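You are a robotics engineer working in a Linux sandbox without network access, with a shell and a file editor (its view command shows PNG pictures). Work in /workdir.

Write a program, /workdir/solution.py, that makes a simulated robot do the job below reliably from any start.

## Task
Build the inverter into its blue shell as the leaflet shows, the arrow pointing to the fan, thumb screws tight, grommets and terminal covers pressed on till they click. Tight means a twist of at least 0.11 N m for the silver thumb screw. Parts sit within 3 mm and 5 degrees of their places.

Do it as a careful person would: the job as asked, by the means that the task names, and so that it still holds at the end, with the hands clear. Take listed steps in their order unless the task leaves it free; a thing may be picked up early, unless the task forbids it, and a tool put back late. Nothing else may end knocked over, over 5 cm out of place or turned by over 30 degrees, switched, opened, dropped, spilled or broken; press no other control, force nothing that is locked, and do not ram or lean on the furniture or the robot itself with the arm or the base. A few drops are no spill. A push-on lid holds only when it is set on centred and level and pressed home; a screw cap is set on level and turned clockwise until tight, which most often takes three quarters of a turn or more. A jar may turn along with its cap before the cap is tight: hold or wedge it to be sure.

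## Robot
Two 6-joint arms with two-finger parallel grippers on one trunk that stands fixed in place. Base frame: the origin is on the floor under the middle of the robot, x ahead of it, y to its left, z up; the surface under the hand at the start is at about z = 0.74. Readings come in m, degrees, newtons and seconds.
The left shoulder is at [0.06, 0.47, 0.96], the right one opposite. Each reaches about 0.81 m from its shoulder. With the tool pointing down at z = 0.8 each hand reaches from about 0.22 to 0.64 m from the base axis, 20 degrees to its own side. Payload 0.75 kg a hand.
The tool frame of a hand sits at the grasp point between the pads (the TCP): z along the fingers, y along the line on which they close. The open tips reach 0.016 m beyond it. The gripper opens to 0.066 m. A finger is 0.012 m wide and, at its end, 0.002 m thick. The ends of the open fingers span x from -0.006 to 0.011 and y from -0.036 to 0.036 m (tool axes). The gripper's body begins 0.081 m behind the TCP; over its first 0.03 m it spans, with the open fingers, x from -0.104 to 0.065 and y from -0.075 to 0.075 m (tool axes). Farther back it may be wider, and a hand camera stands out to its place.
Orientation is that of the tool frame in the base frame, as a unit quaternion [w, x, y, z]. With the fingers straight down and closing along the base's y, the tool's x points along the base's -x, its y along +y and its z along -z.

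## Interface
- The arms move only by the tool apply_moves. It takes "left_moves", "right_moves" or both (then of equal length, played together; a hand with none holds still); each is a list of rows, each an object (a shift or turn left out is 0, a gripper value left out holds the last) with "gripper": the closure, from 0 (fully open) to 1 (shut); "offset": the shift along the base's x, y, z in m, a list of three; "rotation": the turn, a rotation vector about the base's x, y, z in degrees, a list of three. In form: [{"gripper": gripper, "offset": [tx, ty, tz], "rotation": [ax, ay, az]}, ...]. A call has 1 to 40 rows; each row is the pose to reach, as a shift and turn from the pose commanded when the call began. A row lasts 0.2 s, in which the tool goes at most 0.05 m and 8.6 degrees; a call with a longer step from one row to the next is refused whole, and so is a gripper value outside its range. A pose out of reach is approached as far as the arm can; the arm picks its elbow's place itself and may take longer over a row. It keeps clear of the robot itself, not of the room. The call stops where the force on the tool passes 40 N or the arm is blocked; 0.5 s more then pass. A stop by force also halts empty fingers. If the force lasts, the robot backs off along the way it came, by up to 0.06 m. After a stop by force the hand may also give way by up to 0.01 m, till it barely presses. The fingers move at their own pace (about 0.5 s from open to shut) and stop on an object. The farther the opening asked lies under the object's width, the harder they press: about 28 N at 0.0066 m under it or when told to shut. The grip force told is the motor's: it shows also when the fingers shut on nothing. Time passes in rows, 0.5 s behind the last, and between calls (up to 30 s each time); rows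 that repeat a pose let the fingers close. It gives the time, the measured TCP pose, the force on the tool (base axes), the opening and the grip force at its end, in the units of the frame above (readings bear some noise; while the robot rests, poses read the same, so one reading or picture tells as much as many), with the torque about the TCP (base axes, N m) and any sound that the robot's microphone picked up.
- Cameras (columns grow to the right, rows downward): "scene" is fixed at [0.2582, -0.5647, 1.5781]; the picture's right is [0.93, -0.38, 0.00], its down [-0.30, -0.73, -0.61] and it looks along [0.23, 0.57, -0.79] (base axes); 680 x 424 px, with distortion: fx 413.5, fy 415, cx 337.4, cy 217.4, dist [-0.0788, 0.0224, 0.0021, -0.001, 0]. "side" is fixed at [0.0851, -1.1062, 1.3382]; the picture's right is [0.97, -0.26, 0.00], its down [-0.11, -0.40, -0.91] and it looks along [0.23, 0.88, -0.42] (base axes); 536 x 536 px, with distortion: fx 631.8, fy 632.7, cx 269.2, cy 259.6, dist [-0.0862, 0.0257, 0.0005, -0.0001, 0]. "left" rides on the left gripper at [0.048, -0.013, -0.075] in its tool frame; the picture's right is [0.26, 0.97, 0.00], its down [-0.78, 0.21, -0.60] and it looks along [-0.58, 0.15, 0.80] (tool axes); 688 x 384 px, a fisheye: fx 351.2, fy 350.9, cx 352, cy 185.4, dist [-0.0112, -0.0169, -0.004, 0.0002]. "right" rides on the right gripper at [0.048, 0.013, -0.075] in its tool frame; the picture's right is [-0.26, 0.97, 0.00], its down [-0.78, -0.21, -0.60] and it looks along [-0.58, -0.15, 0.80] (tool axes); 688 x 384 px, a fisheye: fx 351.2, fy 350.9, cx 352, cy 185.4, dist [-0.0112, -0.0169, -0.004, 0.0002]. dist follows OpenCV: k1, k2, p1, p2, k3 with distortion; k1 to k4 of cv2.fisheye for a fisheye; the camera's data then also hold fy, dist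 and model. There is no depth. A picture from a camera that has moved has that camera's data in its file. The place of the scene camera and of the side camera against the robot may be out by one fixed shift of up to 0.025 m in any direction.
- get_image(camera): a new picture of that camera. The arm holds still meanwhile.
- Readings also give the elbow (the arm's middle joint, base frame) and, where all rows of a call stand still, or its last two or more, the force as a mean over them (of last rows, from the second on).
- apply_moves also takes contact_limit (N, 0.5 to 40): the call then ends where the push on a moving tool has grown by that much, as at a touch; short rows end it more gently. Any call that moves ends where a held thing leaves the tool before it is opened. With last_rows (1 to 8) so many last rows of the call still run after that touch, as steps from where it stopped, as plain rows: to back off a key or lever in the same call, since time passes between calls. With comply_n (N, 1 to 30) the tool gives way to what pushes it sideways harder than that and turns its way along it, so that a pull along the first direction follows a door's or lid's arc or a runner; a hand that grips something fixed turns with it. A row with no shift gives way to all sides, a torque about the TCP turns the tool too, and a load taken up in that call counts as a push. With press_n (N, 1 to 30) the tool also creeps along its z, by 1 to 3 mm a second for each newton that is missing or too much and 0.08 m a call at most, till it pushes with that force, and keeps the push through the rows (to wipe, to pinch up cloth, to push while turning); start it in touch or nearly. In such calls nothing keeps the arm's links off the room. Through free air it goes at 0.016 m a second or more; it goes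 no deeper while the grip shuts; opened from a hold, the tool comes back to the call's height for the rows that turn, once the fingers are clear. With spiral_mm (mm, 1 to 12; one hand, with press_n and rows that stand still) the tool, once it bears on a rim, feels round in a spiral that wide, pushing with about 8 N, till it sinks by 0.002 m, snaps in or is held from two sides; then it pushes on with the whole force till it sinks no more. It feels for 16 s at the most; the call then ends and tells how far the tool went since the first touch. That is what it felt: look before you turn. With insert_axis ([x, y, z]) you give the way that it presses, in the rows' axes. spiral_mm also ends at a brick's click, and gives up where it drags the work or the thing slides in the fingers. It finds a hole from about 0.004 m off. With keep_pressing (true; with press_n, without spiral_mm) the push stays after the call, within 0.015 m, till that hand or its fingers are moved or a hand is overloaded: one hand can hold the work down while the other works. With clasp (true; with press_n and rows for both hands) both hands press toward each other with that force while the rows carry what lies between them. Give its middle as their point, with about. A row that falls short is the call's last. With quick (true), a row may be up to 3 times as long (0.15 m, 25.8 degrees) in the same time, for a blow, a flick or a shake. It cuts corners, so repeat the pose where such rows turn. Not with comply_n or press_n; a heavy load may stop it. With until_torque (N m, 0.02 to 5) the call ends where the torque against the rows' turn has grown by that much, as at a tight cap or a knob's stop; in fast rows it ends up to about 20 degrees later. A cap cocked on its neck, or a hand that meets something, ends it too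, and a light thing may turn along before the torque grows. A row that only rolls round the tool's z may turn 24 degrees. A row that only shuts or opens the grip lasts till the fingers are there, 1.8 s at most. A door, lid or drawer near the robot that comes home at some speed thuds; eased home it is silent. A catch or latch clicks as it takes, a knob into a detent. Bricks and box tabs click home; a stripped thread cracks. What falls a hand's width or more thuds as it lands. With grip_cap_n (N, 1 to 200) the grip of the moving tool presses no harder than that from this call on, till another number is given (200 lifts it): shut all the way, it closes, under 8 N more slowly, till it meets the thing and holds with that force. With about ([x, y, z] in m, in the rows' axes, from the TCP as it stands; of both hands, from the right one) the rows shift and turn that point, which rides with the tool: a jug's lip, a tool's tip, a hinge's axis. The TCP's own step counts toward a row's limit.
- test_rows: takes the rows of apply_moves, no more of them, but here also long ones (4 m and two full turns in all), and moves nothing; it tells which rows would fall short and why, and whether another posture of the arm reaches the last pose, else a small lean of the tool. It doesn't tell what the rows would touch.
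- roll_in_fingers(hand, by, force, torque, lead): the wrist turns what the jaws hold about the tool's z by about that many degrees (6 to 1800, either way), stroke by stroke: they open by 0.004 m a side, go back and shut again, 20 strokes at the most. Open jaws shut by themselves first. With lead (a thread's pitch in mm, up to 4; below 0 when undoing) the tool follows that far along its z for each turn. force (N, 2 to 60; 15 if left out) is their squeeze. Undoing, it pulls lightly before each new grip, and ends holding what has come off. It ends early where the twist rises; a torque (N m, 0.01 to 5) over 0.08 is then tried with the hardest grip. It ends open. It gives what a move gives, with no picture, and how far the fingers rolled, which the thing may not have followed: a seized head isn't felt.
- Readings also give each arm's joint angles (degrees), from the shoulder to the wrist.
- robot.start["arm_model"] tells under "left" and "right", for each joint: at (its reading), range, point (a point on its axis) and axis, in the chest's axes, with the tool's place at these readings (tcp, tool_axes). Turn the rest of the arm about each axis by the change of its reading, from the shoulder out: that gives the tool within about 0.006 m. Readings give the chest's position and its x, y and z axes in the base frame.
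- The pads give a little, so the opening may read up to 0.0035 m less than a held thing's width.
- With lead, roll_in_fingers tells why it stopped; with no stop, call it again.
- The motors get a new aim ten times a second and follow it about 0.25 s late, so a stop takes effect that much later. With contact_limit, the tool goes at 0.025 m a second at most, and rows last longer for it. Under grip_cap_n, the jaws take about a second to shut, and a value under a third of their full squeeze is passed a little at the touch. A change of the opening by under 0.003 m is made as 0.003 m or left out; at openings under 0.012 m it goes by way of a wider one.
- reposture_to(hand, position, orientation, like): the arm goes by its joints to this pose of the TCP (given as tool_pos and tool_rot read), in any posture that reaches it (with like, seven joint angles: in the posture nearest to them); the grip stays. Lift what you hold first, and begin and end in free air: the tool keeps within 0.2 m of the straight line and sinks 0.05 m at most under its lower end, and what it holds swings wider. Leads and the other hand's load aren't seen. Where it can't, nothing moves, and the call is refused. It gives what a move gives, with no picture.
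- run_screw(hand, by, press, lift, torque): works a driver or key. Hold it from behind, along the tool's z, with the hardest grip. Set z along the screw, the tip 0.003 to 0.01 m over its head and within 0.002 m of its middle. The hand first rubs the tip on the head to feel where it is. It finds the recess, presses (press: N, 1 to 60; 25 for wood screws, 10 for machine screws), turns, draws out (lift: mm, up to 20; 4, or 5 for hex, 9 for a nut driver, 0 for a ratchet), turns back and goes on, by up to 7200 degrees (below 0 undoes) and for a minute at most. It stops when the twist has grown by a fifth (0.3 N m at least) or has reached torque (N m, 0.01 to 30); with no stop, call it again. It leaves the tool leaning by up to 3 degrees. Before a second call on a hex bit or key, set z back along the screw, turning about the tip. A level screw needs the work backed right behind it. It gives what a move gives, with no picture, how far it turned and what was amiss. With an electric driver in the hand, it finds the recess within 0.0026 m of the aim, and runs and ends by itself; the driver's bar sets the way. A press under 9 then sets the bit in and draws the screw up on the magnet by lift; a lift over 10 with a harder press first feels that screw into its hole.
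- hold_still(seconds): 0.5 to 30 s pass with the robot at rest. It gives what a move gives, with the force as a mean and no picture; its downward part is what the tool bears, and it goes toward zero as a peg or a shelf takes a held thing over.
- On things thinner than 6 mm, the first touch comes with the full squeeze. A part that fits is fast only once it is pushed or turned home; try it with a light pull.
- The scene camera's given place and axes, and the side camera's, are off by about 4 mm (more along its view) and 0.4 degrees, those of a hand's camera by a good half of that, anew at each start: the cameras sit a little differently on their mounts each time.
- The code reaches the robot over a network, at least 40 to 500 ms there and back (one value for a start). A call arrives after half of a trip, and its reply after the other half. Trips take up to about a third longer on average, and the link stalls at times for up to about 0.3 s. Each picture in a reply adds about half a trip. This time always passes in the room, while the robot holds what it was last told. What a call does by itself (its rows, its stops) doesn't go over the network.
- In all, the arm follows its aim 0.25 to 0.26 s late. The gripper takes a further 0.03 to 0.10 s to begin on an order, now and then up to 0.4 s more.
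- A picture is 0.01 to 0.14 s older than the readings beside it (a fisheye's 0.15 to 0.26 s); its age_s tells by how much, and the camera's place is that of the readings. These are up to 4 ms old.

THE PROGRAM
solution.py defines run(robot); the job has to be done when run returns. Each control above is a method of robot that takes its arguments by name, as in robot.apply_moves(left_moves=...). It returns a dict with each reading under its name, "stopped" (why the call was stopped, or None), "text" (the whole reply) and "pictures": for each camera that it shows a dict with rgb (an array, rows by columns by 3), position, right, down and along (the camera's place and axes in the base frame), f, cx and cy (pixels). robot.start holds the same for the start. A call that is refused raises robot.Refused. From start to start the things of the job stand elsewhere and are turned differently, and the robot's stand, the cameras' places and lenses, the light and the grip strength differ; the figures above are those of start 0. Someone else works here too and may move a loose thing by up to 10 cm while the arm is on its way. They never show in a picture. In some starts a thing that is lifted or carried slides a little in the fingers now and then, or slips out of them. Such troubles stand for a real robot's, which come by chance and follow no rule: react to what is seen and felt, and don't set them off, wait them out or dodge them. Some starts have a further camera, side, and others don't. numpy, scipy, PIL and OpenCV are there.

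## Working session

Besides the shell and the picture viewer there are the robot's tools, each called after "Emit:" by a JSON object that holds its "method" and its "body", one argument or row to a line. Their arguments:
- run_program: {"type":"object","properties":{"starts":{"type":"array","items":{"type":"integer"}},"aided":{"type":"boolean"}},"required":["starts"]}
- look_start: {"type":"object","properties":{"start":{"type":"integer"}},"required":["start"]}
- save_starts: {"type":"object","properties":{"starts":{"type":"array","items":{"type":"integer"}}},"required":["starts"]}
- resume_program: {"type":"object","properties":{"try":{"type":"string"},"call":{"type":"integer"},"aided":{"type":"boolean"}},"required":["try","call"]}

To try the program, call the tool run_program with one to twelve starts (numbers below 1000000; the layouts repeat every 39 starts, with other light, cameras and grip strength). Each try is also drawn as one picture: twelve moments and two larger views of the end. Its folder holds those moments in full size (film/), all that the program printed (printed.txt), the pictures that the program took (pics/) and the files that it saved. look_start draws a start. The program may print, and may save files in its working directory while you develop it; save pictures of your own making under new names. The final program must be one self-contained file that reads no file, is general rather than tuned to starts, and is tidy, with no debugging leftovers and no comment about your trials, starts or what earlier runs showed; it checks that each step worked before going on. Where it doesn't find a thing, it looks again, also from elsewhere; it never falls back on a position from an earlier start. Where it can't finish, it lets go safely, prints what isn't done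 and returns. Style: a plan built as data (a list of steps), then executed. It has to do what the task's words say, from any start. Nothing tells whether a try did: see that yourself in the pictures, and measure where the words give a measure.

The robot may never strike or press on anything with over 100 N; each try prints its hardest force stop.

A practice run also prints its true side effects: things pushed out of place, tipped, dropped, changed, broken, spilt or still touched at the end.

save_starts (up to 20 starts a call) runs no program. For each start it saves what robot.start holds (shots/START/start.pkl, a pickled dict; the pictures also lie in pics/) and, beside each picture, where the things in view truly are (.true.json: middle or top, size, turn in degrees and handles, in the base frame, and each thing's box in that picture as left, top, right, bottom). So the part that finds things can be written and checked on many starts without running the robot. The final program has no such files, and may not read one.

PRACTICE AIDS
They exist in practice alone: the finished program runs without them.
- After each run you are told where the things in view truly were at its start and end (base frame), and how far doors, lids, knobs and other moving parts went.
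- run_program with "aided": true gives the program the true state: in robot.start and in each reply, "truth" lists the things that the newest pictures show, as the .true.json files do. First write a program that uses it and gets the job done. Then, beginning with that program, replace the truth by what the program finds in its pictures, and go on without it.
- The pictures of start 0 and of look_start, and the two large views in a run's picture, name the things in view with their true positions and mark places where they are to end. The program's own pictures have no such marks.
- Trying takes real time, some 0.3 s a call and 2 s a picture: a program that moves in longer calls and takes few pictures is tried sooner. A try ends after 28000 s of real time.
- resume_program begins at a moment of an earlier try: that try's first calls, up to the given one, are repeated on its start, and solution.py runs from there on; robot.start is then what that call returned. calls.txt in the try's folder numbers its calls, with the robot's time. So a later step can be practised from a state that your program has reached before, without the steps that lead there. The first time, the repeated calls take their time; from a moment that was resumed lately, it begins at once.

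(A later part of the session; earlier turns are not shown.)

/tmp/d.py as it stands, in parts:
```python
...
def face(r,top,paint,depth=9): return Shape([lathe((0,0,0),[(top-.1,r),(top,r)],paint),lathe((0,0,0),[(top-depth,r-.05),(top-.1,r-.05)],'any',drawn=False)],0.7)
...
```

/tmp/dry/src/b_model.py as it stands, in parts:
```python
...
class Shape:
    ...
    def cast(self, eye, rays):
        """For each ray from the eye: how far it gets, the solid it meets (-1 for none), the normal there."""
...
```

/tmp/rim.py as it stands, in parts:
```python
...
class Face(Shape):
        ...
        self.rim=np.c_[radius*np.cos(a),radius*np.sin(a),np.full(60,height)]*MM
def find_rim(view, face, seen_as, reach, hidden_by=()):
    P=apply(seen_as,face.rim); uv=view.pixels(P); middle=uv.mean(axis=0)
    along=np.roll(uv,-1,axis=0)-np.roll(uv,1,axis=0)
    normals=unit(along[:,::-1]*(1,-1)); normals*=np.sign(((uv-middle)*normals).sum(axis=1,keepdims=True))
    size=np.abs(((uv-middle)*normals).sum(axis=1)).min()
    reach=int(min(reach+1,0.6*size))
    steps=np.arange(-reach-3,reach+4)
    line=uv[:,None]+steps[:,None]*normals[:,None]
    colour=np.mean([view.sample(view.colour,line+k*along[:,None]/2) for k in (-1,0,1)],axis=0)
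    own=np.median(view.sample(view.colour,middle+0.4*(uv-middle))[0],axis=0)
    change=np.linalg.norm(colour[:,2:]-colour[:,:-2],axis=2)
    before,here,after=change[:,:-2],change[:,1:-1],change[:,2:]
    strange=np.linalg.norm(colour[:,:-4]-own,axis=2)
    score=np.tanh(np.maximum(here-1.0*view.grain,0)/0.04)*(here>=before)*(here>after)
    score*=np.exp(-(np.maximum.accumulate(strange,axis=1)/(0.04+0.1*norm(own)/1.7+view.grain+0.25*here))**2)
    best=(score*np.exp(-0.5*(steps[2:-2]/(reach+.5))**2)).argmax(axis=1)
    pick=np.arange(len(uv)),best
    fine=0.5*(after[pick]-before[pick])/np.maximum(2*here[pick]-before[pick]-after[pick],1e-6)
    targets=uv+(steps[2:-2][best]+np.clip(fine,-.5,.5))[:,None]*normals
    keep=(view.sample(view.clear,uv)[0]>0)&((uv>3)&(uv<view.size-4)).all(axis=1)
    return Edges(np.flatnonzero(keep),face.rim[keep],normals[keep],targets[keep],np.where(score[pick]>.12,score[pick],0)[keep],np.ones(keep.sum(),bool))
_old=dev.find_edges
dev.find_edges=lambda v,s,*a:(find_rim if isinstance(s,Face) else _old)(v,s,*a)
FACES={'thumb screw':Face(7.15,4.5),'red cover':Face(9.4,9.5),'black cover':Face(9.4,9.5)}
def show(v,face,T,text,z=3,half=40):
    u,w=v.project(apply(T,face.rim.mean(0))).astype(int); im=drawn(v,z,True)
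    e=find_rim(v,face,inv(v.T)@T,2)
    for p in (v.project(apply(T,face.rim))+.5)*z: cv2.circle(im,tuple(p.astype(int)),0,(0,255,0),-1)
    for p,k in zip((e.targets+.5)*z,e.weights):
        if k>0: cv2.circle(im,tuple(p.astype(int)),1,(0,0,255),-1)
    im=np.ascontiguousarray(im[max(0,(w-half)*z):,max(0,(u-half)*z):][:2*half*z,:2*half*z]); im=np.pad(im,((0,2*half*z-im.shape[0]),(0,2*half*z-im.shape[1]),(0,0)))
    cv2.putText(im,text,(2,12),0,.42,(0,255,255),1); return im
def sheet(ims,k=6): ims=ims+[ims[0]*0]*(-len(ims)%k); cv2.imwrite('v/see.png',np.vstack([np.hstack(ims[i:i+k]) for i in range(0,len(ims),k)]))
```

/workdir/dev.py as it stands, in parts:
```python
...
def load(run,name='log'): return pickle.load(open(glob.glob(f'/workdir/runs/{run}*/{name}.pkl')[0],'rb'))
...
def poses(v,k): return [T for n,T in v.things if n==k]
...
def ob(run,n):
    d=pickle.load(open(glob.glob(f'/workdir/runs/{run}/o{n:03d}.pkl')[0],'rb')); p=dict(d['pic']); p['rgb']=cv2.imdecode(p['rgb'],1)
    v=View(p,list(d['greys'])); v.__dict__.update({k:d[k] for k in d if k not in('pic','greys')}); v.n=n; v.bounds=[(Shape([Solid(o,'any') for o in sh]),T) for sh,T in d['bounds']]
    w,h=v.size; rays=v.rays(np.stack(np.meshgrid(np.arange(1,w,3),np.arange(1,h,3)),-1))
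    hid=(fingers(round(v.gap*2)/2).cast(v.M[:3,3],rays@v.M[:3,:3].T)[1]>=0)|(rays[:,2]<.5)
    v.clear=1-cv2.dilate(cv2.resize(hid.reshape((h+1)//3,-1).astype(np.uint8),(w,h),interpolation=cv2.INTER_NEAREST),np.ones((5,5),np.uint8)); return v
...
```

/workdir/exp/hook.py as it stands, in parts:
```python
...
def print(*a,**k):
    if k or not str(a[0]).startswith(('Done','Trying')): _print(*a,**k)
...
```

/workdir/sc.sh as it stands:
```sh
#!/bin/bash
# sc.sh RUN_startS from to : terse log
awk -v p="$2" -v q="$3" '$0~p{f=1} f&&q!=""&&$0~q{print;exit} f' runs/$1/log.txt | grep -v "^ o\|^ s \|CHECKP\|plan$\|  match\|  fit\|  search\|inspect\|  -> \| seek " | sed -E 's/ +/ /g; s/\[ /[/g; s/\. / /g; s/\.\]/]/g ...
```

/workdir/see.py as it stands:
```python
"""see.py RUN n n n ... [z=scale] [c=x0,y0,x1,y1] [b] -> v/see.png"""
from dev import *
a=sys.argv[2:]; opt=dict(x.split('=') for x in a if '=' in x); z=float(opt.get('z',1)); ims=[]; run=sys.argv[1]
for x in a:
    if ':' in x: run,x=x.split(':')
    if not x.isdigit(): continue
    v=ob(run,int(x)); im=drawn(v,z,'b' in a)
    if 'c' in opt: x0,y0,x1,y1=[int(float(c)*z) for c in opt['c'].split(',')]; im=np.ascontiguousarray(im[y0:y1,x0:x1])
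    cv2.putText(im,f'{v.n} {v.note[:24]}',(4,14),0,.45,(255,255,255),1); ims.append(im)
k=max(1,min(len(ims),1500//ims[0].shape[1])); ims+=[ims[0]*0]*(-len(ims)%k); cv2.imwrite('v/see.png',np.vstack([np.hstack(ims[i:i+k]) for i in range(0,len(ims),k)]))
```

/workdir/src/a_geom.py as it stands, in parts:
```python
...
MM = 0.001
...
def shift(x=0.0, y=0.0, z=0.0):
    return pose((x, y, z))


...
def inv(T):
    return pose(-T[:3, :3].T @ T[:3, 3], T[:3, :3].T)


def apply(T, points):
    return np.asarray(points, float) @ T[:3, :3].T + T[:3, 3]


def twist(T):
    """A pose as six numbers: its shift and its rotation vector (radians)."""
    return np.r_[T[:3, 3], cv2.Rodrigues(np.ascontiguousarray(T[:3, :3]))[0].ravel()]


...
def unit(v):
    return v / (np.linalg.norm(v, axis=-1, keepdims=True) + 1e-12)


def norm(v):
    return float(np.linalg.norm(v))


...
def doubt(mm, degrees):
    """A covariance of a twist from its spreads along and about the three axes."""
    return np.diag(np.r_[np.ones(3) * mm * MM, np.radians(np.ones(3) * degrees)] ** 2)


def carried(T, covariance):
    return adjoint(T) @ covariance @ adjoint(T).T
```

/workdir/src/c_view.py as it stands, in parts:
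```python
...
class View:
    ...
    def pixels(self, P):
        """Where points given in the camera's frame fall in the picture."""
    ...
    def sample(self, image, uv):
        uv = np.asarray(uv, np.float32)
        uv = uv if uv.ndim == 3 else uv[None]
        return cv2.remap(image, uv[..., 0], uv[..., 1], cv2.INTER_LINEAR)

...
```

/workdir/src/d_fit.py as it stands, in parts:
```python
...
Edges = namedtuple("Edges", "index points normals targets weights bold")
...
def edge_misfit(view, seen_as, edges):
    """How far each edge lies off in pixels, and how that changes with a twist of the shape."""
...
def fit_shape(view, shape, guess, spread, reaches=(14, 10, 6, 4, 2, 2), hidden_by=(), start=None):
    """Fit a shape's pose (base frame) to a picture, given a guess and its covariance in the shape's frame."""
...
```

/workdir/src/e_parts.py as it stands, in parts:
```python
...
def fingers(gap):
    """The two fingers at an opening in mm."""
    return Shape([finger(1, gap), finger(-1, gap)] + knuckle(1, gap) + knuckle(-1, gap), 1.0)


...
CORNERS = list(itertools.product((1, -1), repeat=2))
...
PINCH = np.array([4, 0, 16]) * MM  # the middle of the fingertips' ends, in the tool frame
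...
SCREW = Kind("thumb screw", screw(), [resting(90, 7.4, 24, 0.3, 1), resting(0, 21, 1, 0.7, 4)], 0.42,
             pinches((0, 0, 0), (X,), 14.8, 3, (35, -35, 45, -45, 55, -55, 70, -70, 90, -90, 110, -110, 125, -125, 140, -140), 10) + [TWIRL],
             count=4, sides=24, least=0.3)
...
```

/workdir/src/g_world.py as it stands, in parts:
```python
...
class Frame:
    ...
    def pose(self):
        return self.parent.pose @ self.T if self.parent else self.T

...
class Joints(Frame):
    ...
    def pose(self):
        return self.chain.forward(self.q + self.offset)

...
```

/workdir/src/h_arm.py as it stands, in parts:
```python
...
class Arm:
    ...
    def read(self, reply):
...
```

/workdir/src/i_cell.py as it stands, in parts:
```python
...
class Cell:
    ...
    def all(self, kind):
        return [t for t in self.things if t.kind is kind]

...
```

Emit:
{"method": "resume_program", "body": {
  "try": "035_start2",
  "call": 482,
  "aided": true
}}

```text
start 2: the program ran to its end; ended at 1100 s after 132 calls; force stops 1, the hardest at 40 N; side effects: none; picture: runs/036_start2/film.png
truly, at the start (base frame, m): blue lower shell middle [0.554, 0.019, 0.769], turned 97.0 degrees; pale green insulating liner middle [0.475, 0.295, 0.758], turned -90.0 degrees; tested circuit board middle [0.331, 0.354, 0.764], turned 179.0 degrees; pink thermal pad middle [0.557, 0.293, 0.758], turned -86.0 degrees; blue finned upper shell middle [0.367, -0.339, 0.761], turned -88.0 degrees; black fan end middle [0.52, -0.198, 0.771], turned -180.0 degrees; black outlet end middle [0.52, -0.27, 0.77], turned 0.0 degrees; black rubber grommet middle [0.439, 0.076, 0.749], turned 33.0 degrees; silver thumb screw middle [0.386, 0.107, 0.747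], turned 177.0 degrees; black rubber grommet middle [0.514, 0.185, 0.749], turned -157.0 degrees; silver thumb screw middle [0.405, -0.182, 0.747], turned -24.0 degrees; black rubber grommet middle [0.422, -0.094, 0.749], turned 115.0 degrees; silver thumb screw middle [0.281, 0.147, 0.747], turned -41.0 degrees; black rubber grommet middle [0.36, 0.198, 0.749], turned 175.0 degrees; silver thumb screw middle [0.417, -0.04, 0.747], turned -16.0 degrees; black terminal cover middle [0.704, -0.251, 0.749], turned -102.0 degrees
truly, at the end (base frame, m): blue lower shell middle [0.417, -0.049, 0.769], turned 101.0 degrees; pale green insulating liner middle [0.475, 0.295, 0.758], turned -90.0 degrees; tested circuit board middle [0.331, 0.354, 0.764], turned 179.0 degrees; pink thermal pad middle [0.557, 0.293, 0.758], turned -86.0 degrees; blue finned upper shell middle [0.417, -0.049, 0.791], turned 101.0 degrees; black fan end middle [0.44, -0.164, 0.771], turned 11.0 degrees; black outlet end middle [0.397, 0.055, 0.77], turned -169.0 degrees; black rubber grommet middle [0.274, -0.028, 0.749], turned 93.0 degrees; silver thumb screw middle [0.386, 0.107, 0.747], turned 177.0 degrees; black rubber grommet middle [0.514, 0.185, 0.749], turned -157.0 degrees; silver thumb screw middle [0.4, -0.155, 0.804], turned 109.0 degrees; black rubber grommet middle [0.312, -0.178, 0.747], turned 63.0 degrees; silver thumb screw middle [0.281, 0.147, 0.747], turned -41.0 degrees; black rubber grommet middle [0.36, 0.198, 0.749], turned 175.0 degrees; silver thumb screw middle [0.608, -0.397, 0.747], turned 179.0 degrees; black terminal cover middle [0.704, -0.251, 0.749], turned -102.0 degrees
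Giving up: the thumb screw is not to be seen in its hole.
Not done: screw the thumb screws tight
Not done: press the red cover on
Not done: press the black cover on
```

```bash
cd /workdir && grep -v "^ o\|^ s " runs/036_start2/log.txt | cut -c1-200 | head -90
```

```text
resumed /workdir/runs/035_start2/ck0482.pkl
CHECKPOINT 482 0
== t=0 c=482 cpu=2 take scr3[309. -29. 755.] y-120 t2 right tilt 0 w 14.8 q [  60.9   42.9   80.5   -1.9   54.9 -133.3]
  shut 13.3 [ 0.1  0.1  0.5 -0.   0.4 -0.1] scr3[309. -29. 755.] y15 t2 true[310. -31. 755.] y-31.0 t0
  inhand 13.3 [-1.   0.2 -1.3 -0.2  1.3 -0.2]
== t=932 c=493 cpu=4 bring scr3 to seat [ 415.  -150.9  808.9] q [  41.7   33.4   87.3   -0.7   58.5 -140.2]
  entered 0.01 [-0.3  0.   9.2 -0.2 -0.3 -0.3] F [ 1.2  0.4 -0.1] gap 13.3
  rub 2.0 from 9.2 [-2.3 -0.5  3.1 -0.6  0.3  0.2] F [-2.2 -1.7  7.8] gap 13.3
  sunk True [ 0.3  0.2  4.8 -0.2  0.1  0.2] F [-2.5 -2.9 -1.3] gap 13.3
X in z808 y-43.0 t0
X released z807 y-43.0 t0
X later z807 y-43.0 t0
  head [-1.2  0.5  7.2] TRUEOFF[-0.3  0.9  5.6] y31 t0
X took z807 y-43.0 t0
  wind 279 0.070 -0.010 gap 13.3 F [3.  1.6 3.6]
X stroke 0 z806 y38.0 t0
  head [-1.4  0.5  7.8] TRUEOFF[ 0.2 -0.1  4.6] y23 t0
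X took z806 y39.0 t0
  wind 279 0.040 0.010 gap 13.4 F [-0.6 -1.5 -0.8]
X stroke 1 z806 y123.0 t0
  head [-1.5  0.4  7.8] TRUEOFF[0.5 0.8 4.6] y18 t0
X took z806 y123.0 t0
  wind 280 0.110 0.060 gap 13.5 F [4.4 2.2 5.7]
X stroke 2 z805 y-156.0 t0
  head [-1.9  0.3  6.9] TRUEOFF[0.1 0.  3.6] y10 t0
X took z805 y-156.0 t0
  wind 279 0.030 0.000 gap 13.3 F [-0.8 -1.6  3.6]
X stroke 3 z805 y-77.0 t0
  head [-1.9  0.3  6.6] TRUEOFF[-0.1  0.2  3.6] y0 t0
X took z805 y-76.0 t0
  wind 280 0.070 0.030 gap 13.3 F [-2.4 -2.6  1.7]
X stroke 4 z804 y5.0 t0
  head [-2.   0.2  3.7] TRUEOFF[-0.5 -0.6  2.6] y-7 t0
X took z804 y5.0 t0
  wind 255 0.060 -0.010 gap 13.5 F [-5.1 -5.  -0.3]
X stroke 5 z804 y109.0 t0
   TROUBLE ('the thumb screw is not to be seen in its hole',) @ take_head < carry_out < run < <module> < _run_code < _run_module_as_main
FINAL up TRUEOFF[0.  0.  0.6] y0 t0
FINAL fan TRUEOFF[-0.1 -0.6  1.1] y0 t88
FINAL out TRUEOFF[ 0.1 -0.2  0.1] y0 t88
FINAL scr0 TRUEOFF[218.3  96.1  14. ] y38 t90
FINAL scr1 TRUEOFF[-378.1 -121.1   14. ] y-12 t90
FINAL scr2 TRUEOFF[159.    0.7  14. ] y-14 t90
FINAL scr3 TRUEOFF[ 0.2 -0.6  2.6] y8 t0
== t=1100 c=613 cpu=12 end rss 150
```

```bash
cd /workdir && python - <<'E'
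s=open('/tmp/rim.py').read()
a=s.index('def find_rim'); b=s.index('_old=dev')
s=s[:a]+'''def find_rim(view, face, seen_as, reach, hidden_by=()):
    P=apply(seen_as,face.rim); uv=view.pixels(P); spokes=uv-uv.mean(axis=0)
    along=np.roll(uv,-1,axis=0)-np.roll(uv,1,axis=0)
    normals=unit(along[:,::-1]*(1,-1)); normals*=np.sign((spokes*normals).sum(axis=1,keepdims=True))
    size=(spokes*normals).sum(axis=1).min()
    steps=np.arange(-int(min(reach+5,0.8*size)),reach+4)
    line=uv[:,None]+steps[:,None]*normals[:,None]
    colour=np.mean([view.sample(view.colour,line+k*along[:,None]/2) for k in (-1,0,1)],axis=0)
    change=np.linalg.norm(colour[:,2:]-colour[:,:-2],axis=2)
    before,here,after=change[:,:-2],change[:,1:-1],change[:,2:]
    peaks=here*(here>=before)*(here>after)
    bold=peaks>np.maximum(TH[0]*view.grain+TH[1],TH[2]*peaks.max(axis=1,keepdims=True))
    best=bold.argmax(axis=1)
    pick=np.arange(len(uv)),best
    fine=0.5*(after[pick]-before[pick])/np.maximum(2*here[pick]-before[pick]-after[pick],1e-6)
    targets=uv+(steps[2:-2][best]+np.clip(fine,-.5,.5))[:,None]*normals
    keep=((uv>3)&(uv<view.size-4)).all(axis=1)
    for other, T in hidden_by:
        keep &= other.cast(inv(T)[:3, 3], unit(P) @ T[:3, :3])[0] > np.linalg.norm(P, axis=1) - MM
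    return Edges(np.flatnonzero(keep),face.rim[keep],normals[keep],targets[keep],(bold[pick]*np.tanh(here[pick]/.1))[keep],np.ones(keep.sum(),bool))
TH=[1.0,.02,.15]
'''+s[b:]
s=s.replace("e=find_rim(v,face,inv(v.T)@T,2)","e=find_rim(v,face,inv(v.T)@T,2,[(fingers(round(v.gap*2)/2),inv(v.M))])")
open('/tmp/rim.py','w').write(s)
E
cat > /tmp/a.py <<'E'
from rim import *
rows=pickle.load(open('v/held2.pkl','rb'))
out=[]; ims=[]
for run,n,k,note,a,ok in rows:
    if note.startswith('take'): out.append([]); first=None
    if a>50: continue
    v=ob(run,n); T=v.things[v.load][1]; own=inv(v.tool)@T
    if first is None: first=own
    sp=carried(inv(first)@pose(PINCH),doubt([2.5,.5,2.5],[1.5,6,1.5]))
    f=fit_shape(v,FACES[k],v.tool@first,sp,(10,6,4,2,2),[(fingers(round(v.gap*2)/2),v.tool)])
    H=inv(v.tool)@f.T
    out[-1].append((run,n,note,f.cover,f.seen,apply(H,FACES[k].rim.mean(0))*1e3,np.degrees(np.arctan2(H[0,2],-H[2,2])),np.degrees(np.arcsin(H[1,2])),f.T,np.degrees(np.arctan2(first[0,2],-first[2,2])),k))
out=[g for g in out if g]
pickle.dump(out,open('v/rimfit.pkl','wb'))
for g in out:
    print(g[0][0][9:],g[0][1],g[0][-1][:3],f'{g[0][9]:.0f} |',' '.join(f'{r[3]:.2f}:{r[5][0]:.1f},{r[5][2]:.1f},{r[6]:.0f}' for r in g[:5]))
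E
PYTHONPATH=$PYTHONPATH:.:/tmp python /tmp/a.py
```

```text
0 155 thu 44 | 0.82:5.6,10.7,46 1.00:5.5,10.8,46 1.00:5.6,10.9,46 1.00:5.7,10.7,46 1.00:5.6,10.8,46
0 175 thu 43 | 0.65:4.5,11.9,46 1.00:4.2,12.5,45 1.00:4.3,12.6,46 1.00:4.3,12.5,46 1.00:4.3,12.8,49
0 197 thu 6 | 0.80:-2.4,12.4,2 0.95:-2.1,11.9,2 0.93:-2.0,11.8,2 0.93:-2.1,11.9,2 0.87:-1.0,11.5,4
0 291 red 1 | 0.83:1.3,6.2,-3 0.82:1.4,5.8,-4 0.82:1.5,5.6,-4 0.80:1.7,5.3,-4
0 298 red 31 | 0.93:7.6,9.7,37 0.82:7.6,9.1,32
0 302 red 29 | 0.72:7.6,9.3,30
0 303 red 29 | 0.77:7.5,9.3,30
0 304 red 29 | 0.78:7.6,9.2,30
0 335 red 32 | 0.34:6.9,10.0,33 0.35:7.2,6.9,30
0 339 red 33 | 0.33:8.0,4.6,32
0 340 red 34 | 0.33:8.2,4.0,33
0 341 red 34 | 0.25:8.1,4.4,33
0 342 red 34 | 0.32:8.3,3.6,33
0 343 red 34 | 0.37:8.0,4.7,33
0 344 red 34 | 0.37:8.0,5.0,33
0 486 bla -20 | 0.75:-1.7,7.0,-23 0.57:-0.9,5.7,-23 0.80:-1.8,7.2,-23 0.78:-1.7,7.0,-23
0 493 bla 35 | 0.88:8.2,9.4,41 0.53:8.6,7.5,40
0 497 bla 28 | 0.37:8.8,7.5,28
0 498 bla 28 | 0.50:8.4,8.2,29
0 499 bla 28 | 0.45:8.8,7.6,28
1 124 thu 45 | 0.82:7.1,10.4,46 1.00:6.8,10.6,47 1.00:6.8,10.8,46 1.00:6.8,10.6,46 1.00:7.1,10.3,45
1 132 thu 4 | 0.83:-2.2,12.3,-1 0.70:-1.9,11.6,-1 0.77:-1.9,11.5,-1 0.72:-1.8,11.3,-1 0.70:-1.9,11.1,2
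1 203 thu 43 | 0.90:7.5,10.1,48 1.00:7.1,10.4,46 1.00:7.1,10.3,45 1.00:7.1,10.3,45 1.00:7.1,10.2,44
1 211 thu 13 | 0.44:3.6,12.6,14 0.57:1.6,14.3,5 0.55:2.4,13.7,11 0.53:2.7,13.3,12 0.45:3.7,11.3,12
1 233 thu 42 | 0.81:6.5,11.8,46 1.00:6.4,11.7,46 1.00:6.5,11.5,45 1.00:6.5,11.5,45 1.00:6.5,11.3,44
1 241 thu 7 | 0.46:1.3,14.5,-1 0.51:1.4,14.0,-2 0.55:2.5,13.0,7
1 259 thu 45 | 0.88:7.3,11.5,45 1.00:6.9,11.9,48 1.00:7.0,11.8,47 1.00:7.0,11.7,47 1.00:7.0,11.8,46
1 267 thu 1 | 0.73:-0.6,10.1,-1 0.85:-0.5,9.9,-2 0.81:-0.5,9.8,-1 0.82:-0.5,9.9,-2 0.75:-0.5,9.7,-1
1 296 red -20 | 0.93:-0.9,7.3,-22 0.72:-0.8,7.0,-21 0.70:-0.8,7.4,-23 0.88:-0.9,7.4,-23
1 318 red 27 | 0.95:5.3,10.6,34 0.73:5.4,10.2,28
1 322 red 26 | 0.72:5.3,10.4,28
1 323 red 26 | 0.73:5.2,10.6,28
1 324 red 35 | 0.72:5.8,9.6,36
12 221 thu 43 | 0.74:6.7,11.0,44 1.00:6.7,10.9,46 1.00:6.7,10.9,46 1.00:6.7,10.9,46 1.00:6.8,10.7,45
12 229 thu 11 | 0.77:0.8,11.2,1 0.93:0.7,11.6,-1 0.95:0.8,11.5,-1 0.89:0.8,11.4,-1 0.52:2.9,9.2,9
12 240 thu -1 | 0.29:1.3,16.1,-3 0.16:-2.4,14.3,-2 0.21:-0.6,16.4,-4 0.16:-2.4,14.4,-3 0.30:-0.3,16.2,-1
12 284 thu 70 | 0.87:7.1,14.5,73 0.96:7.0,14.6,73 0.93:7.0,14.6,73 0.96:7.0,14.6,73
12 292 thu 45 | 0.91:6.1,11.4,48 1.00:5.9,11.1,47 1.00:6.0,11.1,47 1.00:6.0,11.1,47 1.00:6.0,11.0,46
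12 300 thu 0 | 0.66:2.8,11.7,-0 0.73:2.5,11.8,1 0.68:3.7,10.8,3 0.63:3.9,10.6,4 0.73:3.9,10.7,5
12 322 thu 45 | 0.70:5.9,11.2,45 1.00:5.5,12.0,45 1.00:5.5,12.0,45 1.00:5.5,12.0,45 1.00:5.6,12.0,45
12 330 thu 8 | 0.66:-3.5,11.6,2 0.84:-3.4,11.8,3 0.81:-3.3,11.7,3 0.83:-3.2,11.6,4 0.81:-3.6,11.4,5
12 339 red 45 | 1.00:9.9,8.6,47 0.75:10.1,8.0,45
12 343 red 46 | 0.82:10.2,7.9,46
12 344 red 46 | 0.78:10.2,8.0,46
12 345 red 46 | 0.78:10.1,8.2,46
2 149 thu 4 | 0.89:-2.0,12.6,0 0.80:-1.9,12.4,-0 0.77:-1.9,12.4,-0 0.87:-1.9,12.6,-0 0.87:-2.0,12.6,0
2 168 thu 44 | 0.83:5.5,11.7,48 1.00:5.3,11.9,46 1.00:5.4,11.7,46 1.00:5.4,11.8,46 1.00:5.4,11.7,46
2 176 thu -0 | 0.63:-1.0,10.3,-2 0.80:-0.9,10.2,-2 0.70:-0.5,9.7,1 0.67:-0.4,9.6,2 0.82:-1.1,10.2,-3
2 184 thu 4 | 0.75:2.6,10.2,-0 0.77:2.5,10.4,-1 0.93:2.4,10.7,1 0.88:2.6,10.3,0 0.80:2.7,10.2,1
3 296 thu 40 | 0.67:5.8,11.4,43 1.00:5.6,12.1,46 1.00:5.7,12.0,45 1.00:5.7,12.1,46 1.00:5.7,12.0,44
3 490 thu 3 | 0.92:0.6,14.0,-2 0.84:0.7,13.5,-2 0.76:0.9,13.1,-2 0.75:0.9,13.1,-2 0.75:1.3,13.2,-1
3 530 thu 43 | 0.93:6.4,13.0,49 1.00:6.4,12.7,48 1.00:6.4,12.7,47 1.00:6.4,12.7,47 1.00:6.4,12.6,46
3 538 thu 5 | 0.84:-2.0,12.7,-1 0.96:-1.9,12.4,-0 0.98:-1.8,12.2,-1 0.88:-1.8,12.3,-0 0.91:-1.9,12.2,-1
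3 619 thu 70 | 0.85:8.1,13.5,72 0.91:8.3,13.0,71 0.91:8.2,13.3,71 0.96:8.2,13.3,71
3 627 thu 44 | 0.83:5.9,12.1,45 1.00:5.9,12.0,45 1.00:5.8,12.1,45 1.00:5.9,12.0,45 1.00:5.9,11.9,44
3 635 thu 8 | 0.85:-2.4,12.3,2 0.89:-2.7,13.0,2 0.86:-2.3,12.5,4 0.91:-2.3,12.4,3 0.87:-1.8,11.3,3
3 643 thu 1 | 0.82:-0.8,11.7,1 0.89:-1.1,12.0,-2 0.84:-1.0,11.9,-2 0.84:-1.1,12.1,-2 0.78:-0.9,11.6,-2
3 732 thu 45 | 0.77:5.3,11.3,48 1.00:5.3,11.1,46 1.00:5.4,11.1,45 1.00:5.4,11.0,46 0.97:5.5,10.9,48
3 778 thu 43 | 0.67:5.5,11.7,45 1.00:5.0,13.3,46 1.00:5.0,13.2,46 1.00:5.0,13.2,46 1.00:5.1,13.0,46
6 46 thu 44 | 0.72:6.8,11.5,43 1.00:6.7,11.7,45 1.00:6.8,11.6,45 1.00:6.8,11.6,45 1.00:7.3,11.3,49
6 68 thu 42 | 0.80:4.9,11.8,45 1.00:4.7,12.2,44 1.00:4.8,11.9,43 0.98:4.8,12.0,44 1.00:4.8,11.9,43
6 100 thu -0 | 0.55:2.6,11.5,1 0.69:2.4,11.5,2 0.75:2.4,11.5,2 0.78:2.4,11.4,2 0.75:2.5,11.3,2
6 201 thu 7 | 0.47:1.3,14.0,3 0.71:1.3,14.0,3 0.76:1.2,14.2,4 0.78:1.1,14.3,4 0.81:0.5,14.0,4
6 231 thu 44 | 0.75:6.0,11.9,49 1.00:5.7,11.9,44 1.00:5.3,12.5,44 1.00:5.4,12.4,44 1.00:5.4,12.5,44
6 251 thu 43 | 0.63:7.1,10.8,42 1.00:6.7,11.7,44 1.00:6.8,11.4,43 1.00:6.5,12.0,43 1.00:6.4,12.2,44
6 272 thu 44 | 0.83:5.2,11.4,43 1.00:5.6,10.4,44 1.00:5.1,11.6,45 1.00:5.0,11.6,45 1.00:5.2,11.4,45
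6 292 thu 44 | 0.75:5.4,10.7,41 1.00:5.3,11.1,44 1.00:5.1,11.5,44 1.00:5.0,11.6,44 1.00:5.1,11.6,44
6 313 thu 44 | 0.57:5.4,10.6,43 1.00:4.6,12.4,44 1.00:4.6,12.4,44 1.00:4.5,12.7,44 1.00:4.6,12.7,48
6 330 red 35 | 0.98:10.5,8.7,46 0.85:9.9,9.4,40
6 334 red 38 | 0.81:10.1,9.1,41
6 335 red 38 | 0.86:10.1,9.2,41
6 336 red 38 | 0.81:10.2,9.0,41
6 337 red 38 | 0.86:10.3,8.7,42
6 366 bla 44 | 0.98:8.2,10.3,49 0.98:8.2,10.3,49 0.96:8.2,10.3,49 0.96:8.2,10.3,49 0.95:8.2,10.2,49
6 375 bla 44 | 0.98:9.1,11.3,49 0.98:9.1,11.3,49 0.98:9.1,11.2,50 0.97:9.1,11.2,50 0.97:9.2,11.0,50
6 384 bla 44 | 0.97:9.3,10.1,49 0.43:10.1,7.7,47
6 388 bla 44 | 0.42:10.2,7.6,47
6 389 bla 44 | 0.43:9.9,8.0,47
6 390 bla 44 | 0.38:10.2,7.4,47
6 391 bla 44 | 0.37:10.3,7.4,46
8 190 bla 20 | 0.68:5.8,6.0,20 0.52:6.3,5.1,21 0.48:6.5,4.6,21 0.50:6.3,5.0,21
8 221 thu 48 | 0.37:5.1,10.0,48 0.28:5.0,11.0,48 0.07:7.8,11.3,50 0.07:7.4,11.6,49 0.10:3.6,9.3,46
8 587 thu 44 | 0.75:6.2,11.8,47 1.00:6.0,12.0,46 1.00:6.0,12.0,46 1.00:6.0,11.9,46 1.00:6.2,11.5,46
8 595 thu 9 | 0.64:1.8,11.9,-2 0.58:3.1,10.9,5 0.68:2.6,11.8,4 0.80:2.2,12.5,4 0.48:3.7,10.5,7
8 614 thu 43 | 0.86:6.1,11.4,47 1.00:6.0,11.2,47 1.00:6.0,11.1,47 1.00:6.0,11.1,47 1.00:6.1,11.0,46
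8 622 thu 2 | 0.98:-1.6,11.7,-1 0.77:-1.1,10.7,-2 0.77:-1.2,10.7,-2 0.70:-1.1,10.7,-1 0.80:-1.1,10.3,1
8 647 thu 44 | 0.82:5.9,10.9,47 1.00:5.5,11.3,47 1.00:5.5,11.3,47 1.00:5.5,11.4,46 1.00:5.5,11.2,46
8 655 thu 2 | 0.73:-2.2,11.4,-1 0.84:-2.0,11.2,-2 0.78:-2.0,11.1,-2 0.82:-2.0,11.2,-1 0.72:-1.8,10.6,-1
8 778 red 45 | 1.00:9.2,8.6,48 0.78:9.5,7.9,46
8 782 red 46 | 0.78:9.4,8.2,46
8 783 red 46 | 0.78:9.6,7.8,48
8 784 red 47 | 0.65:9.8,7.4,48
8 832 bla 44 | 0.98:9.0,11.7,49 0.70:9.9,9.2,47
8 836 bla 38 | 0.55:8.9,10.8,45
8 837 bla 38 | 0.42:8.6,11.3,44
8 838 bla 38 | 0.45:8.7,11.1,44
8 891 bla 36 | 0.40:7.4,3.6,34 0.30:7.5,3.4,34
8 895 bla 29 | 0.53:8.9,5.0,30
8 896 bla 30 | 0.55:9.3,4.2,30
8 897 bla 30 | 0.35:11.0,5.1,31
9 347 thu 43 | 0.77:6.9,12.0,46 1.00:6.9,11.5,45 1.00:7.0,11.5,45 1.00:7.0,11.4,45 1.00:7.1,11.3,45
9 355 thu -2 | 0.74:-0.0,13.3,-1 0.62:0.0,13.1,-1 0.60:0.0,12.9,-0 0.61:-0.0,13.3,-2 0.70:0.3,11.8,3
9 413 thu 44 | 0.67:6.4,11.6,43 1.00:6.0,12.3,46 1.00:6.0,12.3,45 1.00:6.0,12.3,45 1.00:6.0,12.2,44
9 421 thu 5 | 0.88:-2.4,11.1,1 0.89:-2.2,10.9,2 0.77:-2.1,11.0,3 0.79:-2.1,10.9,2 0.90:-2.0,10.6,3
9 512 thu 40 | 0.68:5.2,14.6,45 0.80:5.2,14.7,48 0.85:5.2,14.7,47 0.78:5.0,14.8,45 1.00:5.5,14.1,42
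9 520 thu 2 | 0.86:-2.4,10.7,-2 0.63:-2.1,10.2,-1 0.67:-2.1,10.3,-1 0.67:-2.1,10.2,-1 0.82:-2.7,11.2,1
9 642 red 45 | 1.00:9.6,9.2,48 0.77:9.9,8.3,45
9 646 red 45 | 0.75:10.0,8.0,44
9 647 red 45 | 0.77:9.8,8.4,44
9 648 red 45 | 0.77:9.9,8.3,45
```

```bash
cd /workdir && cat > /tmp/b.py <<'E'
from rim import *
out=pickle.load(open('v/rimfit.pkl','rb'))
R={(r[0],r[1]):r for g in out for r in g}
ims=[]
for run,ns in (('035_start0',(298,299,303,335,340,493,498)),('035_start6',(330,335,384,389)),('035_start8',(778,783,832,837,891,896)),('035_start1',(322,))):
    for n in ns:
        r=R[run,n]; ims.append(show(ob(run,n),FACES[r[-1]],r[8],f'{run[9:]}:{n} {r[3]:.2f} {r[6]:.0f}',2,60))
sheet(ims)
E
PYTHONPATH=$PYTHONPATH:.:/tmp python /tmp/b.py
```

```text
(no output)
```

View /workdir/v/see.png

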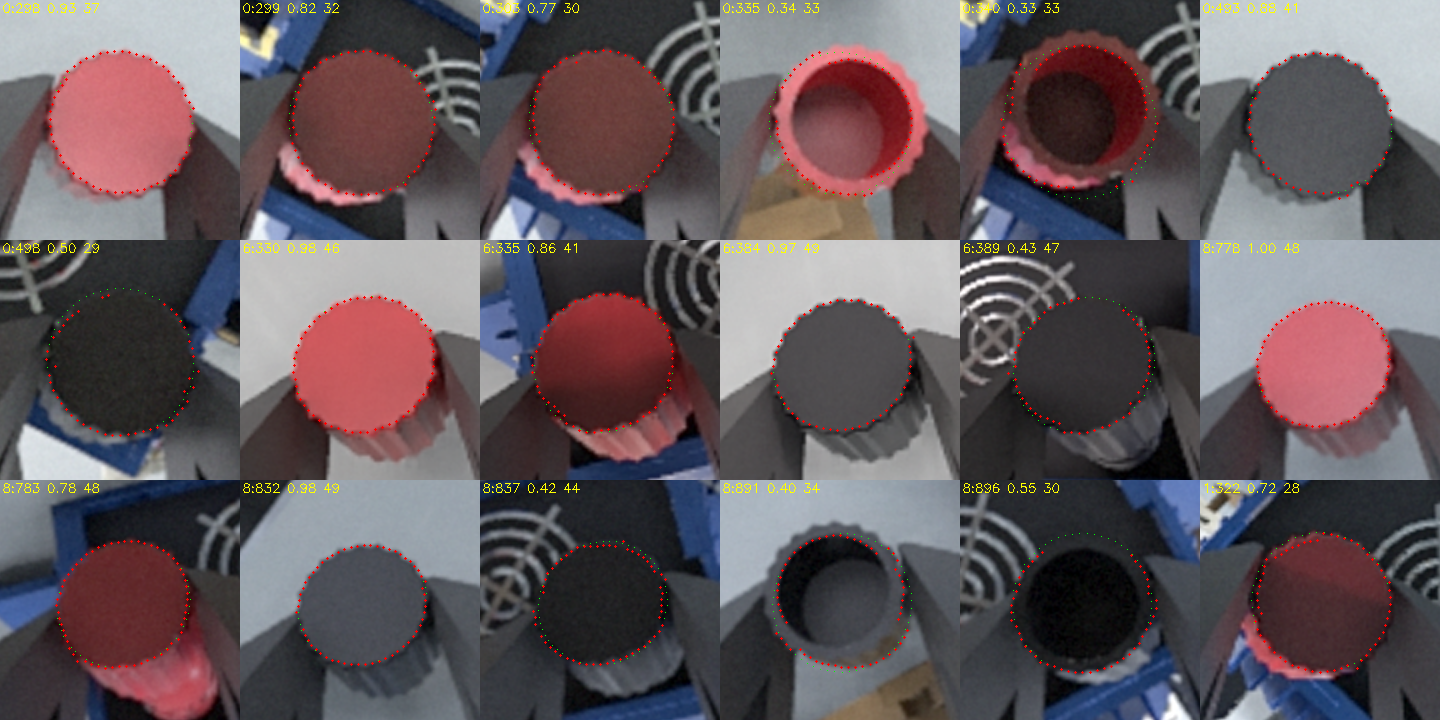

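```bash
cd /workdir && python - <<'E'
s=open('/tmp/rim.py').read()
s=s.replace("normals*=np.sign((spokes*normals).sum(axis=1,keepdims=True))\n    size=(spokes*normals).sum(axis=1).min()\n    steps=np.arange(-int(min(reach+5,0.8*size)),reach+4)",
"normals*=np.sign((spokes*normals).sum(axis=1,keepdims=True))\n    size=(spokes*normals).sum(axis=1).min()\n    steps=np.arange(-int(min(reach+5,0.8*size)),reach+4)\n    if getattr(face,'hollow',0): normals=-normals; steps=np.arange(-reach-4,reach+4)")
open('/tmp/rim.py','w').write(s)
E
cat > /tmp/b.py <<'E'
from rim import *
rows=pickle.load(open('v/held2.pkl','rb')); ims=[]; R=[]
H=Face(2.6,0); H.hollow=True
for run,n,k,note,a,ok in rows:
    if 'to seat' not in note or k!='thumb screw': continue
    v=ob(run,n); U=poses(v,'upper shell')[0]; S=v.things[v.load][1]
    T=min((U@shift(a*.101,b*.0375,.0309) for a,b in CORNERS),key=lambda T:norm((T-S)[:3,3]))
    hid=[(fingers(13.5),v.tool),(SCREW.shape,S)]
    f=fit_shape(v,H,T,doubt([1.5,1.5,.01],.01),(6,4,2,2),hid)
    if f.seen<30: continue
    d=twist(inv(T)@f.T)[:2]*1e3; e=find_rim(v,H,inv(v.T)@f.T,2); m,_=edge_misfit(v,inv(v.T)@f.T,e)
    R.append((norm(d),np.median(m))); 
    if len(ims)<24: ims.append(show(v,H,f.T,f'{run[9:]}:{n} {f.cover:.2f} {d[0]:.1f},{d[1]:.1f}',5,18))
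print(np.array(R).round(2).T); sheet(ims,8)
E
PYTHONPATH=$PYTHONPATH:.:/tmp python /tmp/b.py
```

```text
[[ 0.23  2.47  2.3   0.67  1.63  1.17  1.66  2.13  1.97  2.17  0.49  0.92  0.73  1.56  1.67  2.19  1.69  0.33  0.39  0.15  1.98  0.46  0.84  0.43  0.2   0.22  0.3   0.58  0.44  0.47  1.43  0.2
   1.32  3.22  0.36  2.56  0.98  0.79  0.94  0.41  0.16  0.27  0.33  0.62]
 [-0.06 -0.09  0.04 -1.61 -0.17 -2.92  0.   -0.04 -0.12 -0.57 -2.15 -0.2  -0.26 -2.09 -2.1  -1.24 -0.59 -0.14 -0.13 -0.22 -0.12  0.1  -0.07 -1.17  0.13 -0.28 -0.19 -0.02 -0.03 -0.73 -0.17 -0.04
  -0.73 -0.07 -2.61 -0.14  0.1  -0.12 -0.22 -1.05 -0.03 -1.05 -0.06 -0.1 ]]
```

View /workdir/v/see.png

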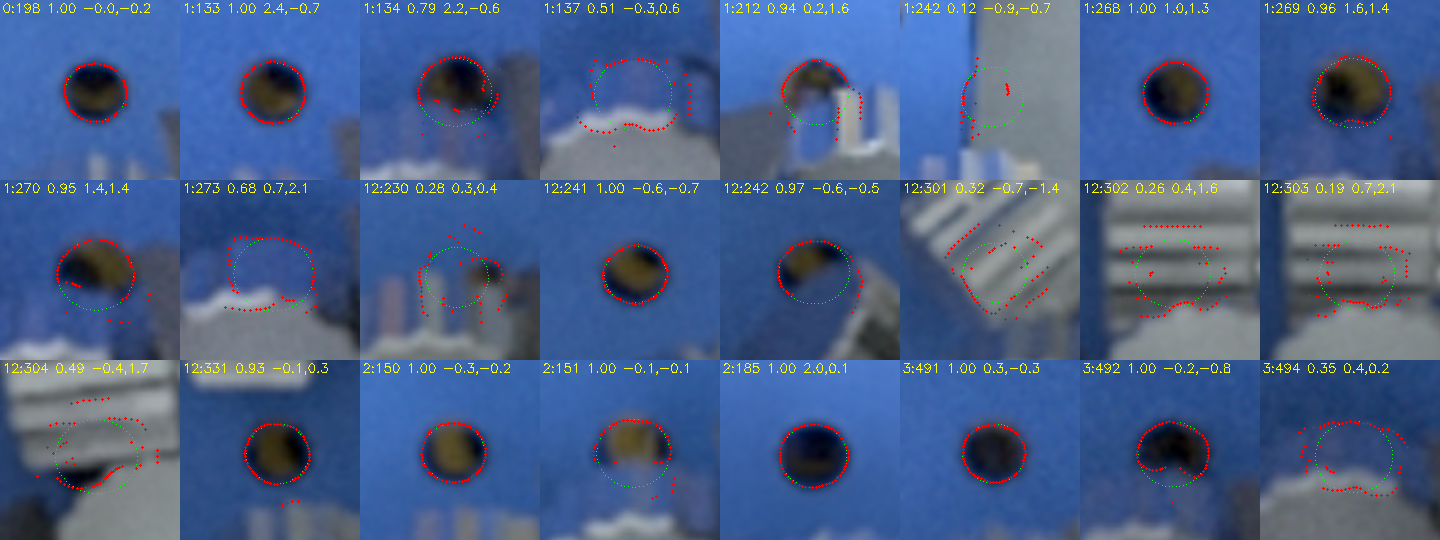

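```bash
cd /workdir && python see.py 035_start1 133 268 035_start2:185 035_start1:212 && grep -h "^ o133 \|^ o268 \|^ o212 " runs/035_start1/log.txt; grep -h "^ o185 " runs/035_start2/log.txt; grep "result up" runs/035_start[12]/log.txt
```

```text
 o133 r scr0:0.46/0.1 low:0.77/1.2 strip:0.51/1.1 rack:0.67/1.6 | up:0.13(219) out:0.00(50) gro2:0.17(104)
 o212 l scr1:0.67/0.0 low:0.94/2.7 strip:0.92/4.0 up:0.57/2.6 scr2:0.59/4.1 scr3:0.63/3.7 | fan:0.38(13)
 o268 r scr3:0.45/0.0 low:0.90/2.7 strip:0.83/2.3 rack:0.55/2.4 | up:0.92(321) out:0.00(59) blk:0.17(41) gro2:0.27(78)
 o185 l scr1:0.48/5.5 low:1.00/0.8 strip:0.96/0.6 up:0.41/0.8 gro1:0.91/0.7 | liner:0.00(48)
runs/035_start1/log.txt:  result up True [-0.7 -0.6  0.3  1.   0.2  0.8] TRUEOFF[-0.9  0.4  0.6] y0 t0
runs/035_start2/log.txt:  result up True [-2.2 -0.   0.8  0.5  0.4  0.7] TRUEOFF[ 2.6 -1.7  0.6] y0 t0
```

View /workdir/v/see.png

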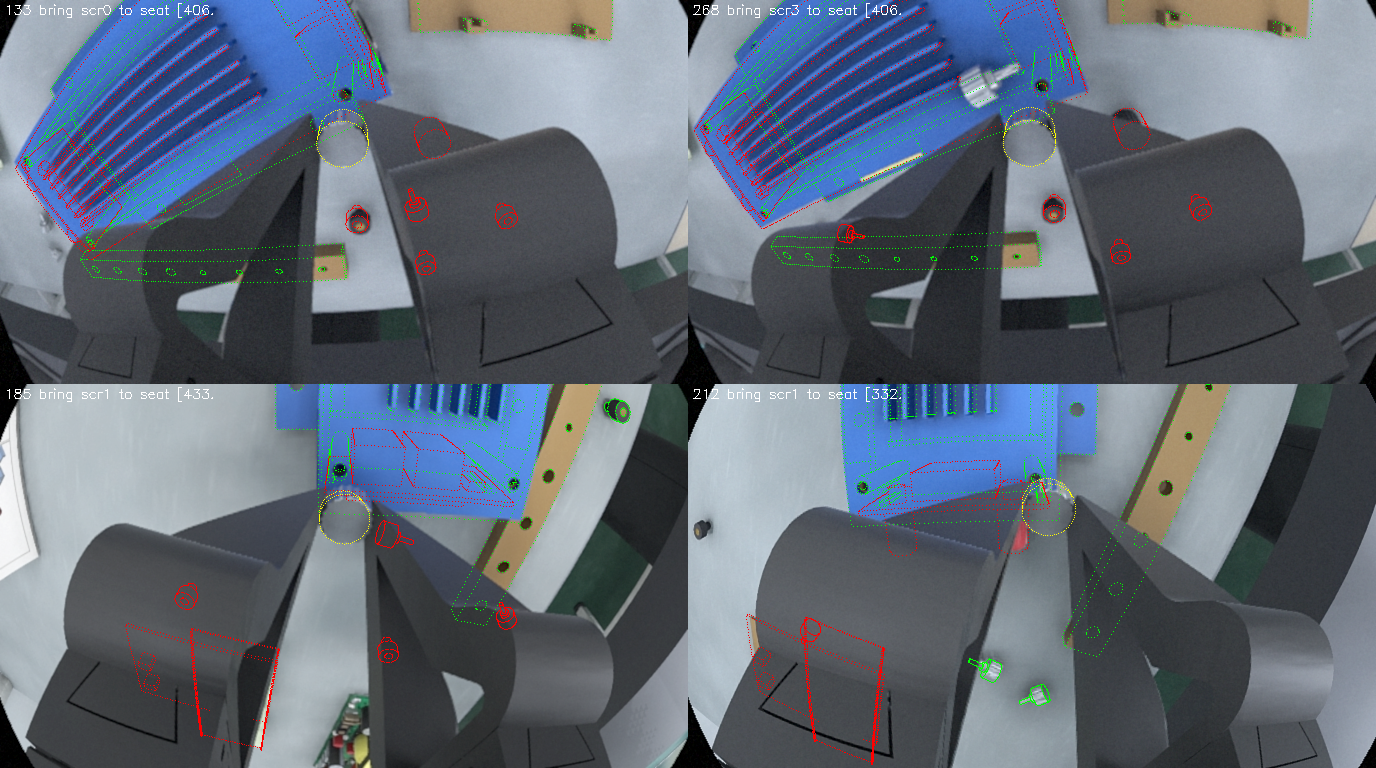

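```bash
cd /workdir && grep "result up\|FINAL up" runs/035_start*/log.txt | sed 's/runs.035_//; s/.log.txt//' | cut -c1-130; W=150 ./sc.sh 035_start2 "take up" "STEP upper"; python see.py 035_start2 146 150 151 185 z=1 >/dev/null
```

```text
start0:  result up True [ 0.6 -0.3 -0.1  0.2 -0.3 -0.4] TRUEOFF[ 0.1 -1.   0.6] y-1 t0
start0:FINAL up TRUEOFF[-0.8 -1.2  0.6] y0 t0
start1:  result up True [-0.7 -0.6  0.3  1.   0.2  0.8] TRUEOFF[-0.9  0.4  0.6] y0 t0
start1:FINAL up TRUEOFF[-1.   0.3  0.6] y0 t0
start12:  result up True [-1.9 -1.4  0.4  0.8  0.2  0.7] TRUEOFF[ 1.9 -0.6  0.6] y-1 t0
start12:FINAL up TRUEOFF[-1.2 -0.7  0.6] y0 t0
start2:  result up True [-2.2 -0.   0.8  0.5  0.4  0.7] TRUEOFF[ 2.6 -1.7  0.6] y0 t0
start2:FINAL up TRUEOFF[ 1.  -0.2  0.6] y0 t0
start3:  result up True [ 0.5 -1.6  0.4  1.2  0.2  1.3] TRUEOFF[0.  0.  0.6] y1 t0
start6:  result up True [-2.5 -0.6  0.6  1.1 -0.1  1.1] TRUEOFF[-2.  -0.1  0.6] y0 t0
start6:FINAL up TRUEOFF[-1.   0.3  0.6] y0 t0
start8:  result up True [-0.3 -0.3 -0.  -0.3 -0.1 -0. ] TRUEOFF[1.2 0.7 0.6] y0 t0
start9:  result up True [-0.5 -0.5  0.3  0.7  0.1  1. ] TRUEOFF[-0.3 -1.   0.6] y0 t0
start9:FINAL up TRUEOFF[ 1.  -0.3  0.6] y0 t0
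@842 take up[368 -336 761] y92 t0 right tilt 0
 shut 41.6 [0.1 0.1 0.1 0.2 0 0.2] up[368 -336 761] y92 t0 true[367 -339 761] y-88 t0
 inhand 41.6 [0.3 0.2 0 0.2 -0.1 -0.1]
@858 bring up to seat [426.2 -42.9 770.4]
 entered 0.029 [0.5 0 27.9 0 0.1 0 ] F [3.1 2.9 -3.2]
 rub 2.0 from 26.4 [1.5 -2.7 18.7 -0.5 -0.5 0.2] F [-5.8 -7.8 -3 ]
 rub 3.5 from 3.4 [0.6 -0.7 0.9 -0.2 -0.3 0.6] F [-9.1 -10.3 1.3]
 sunk True [-1.3 0.2 1.2 0 0.2 0.3] F [-0.8 -0.9 -2.2]
 result up True [-2.2 0 0.8 0.5 0.4 0.7] TO[2.6 -1.7 0.6] y0 t0
STEP upper shell 907
```

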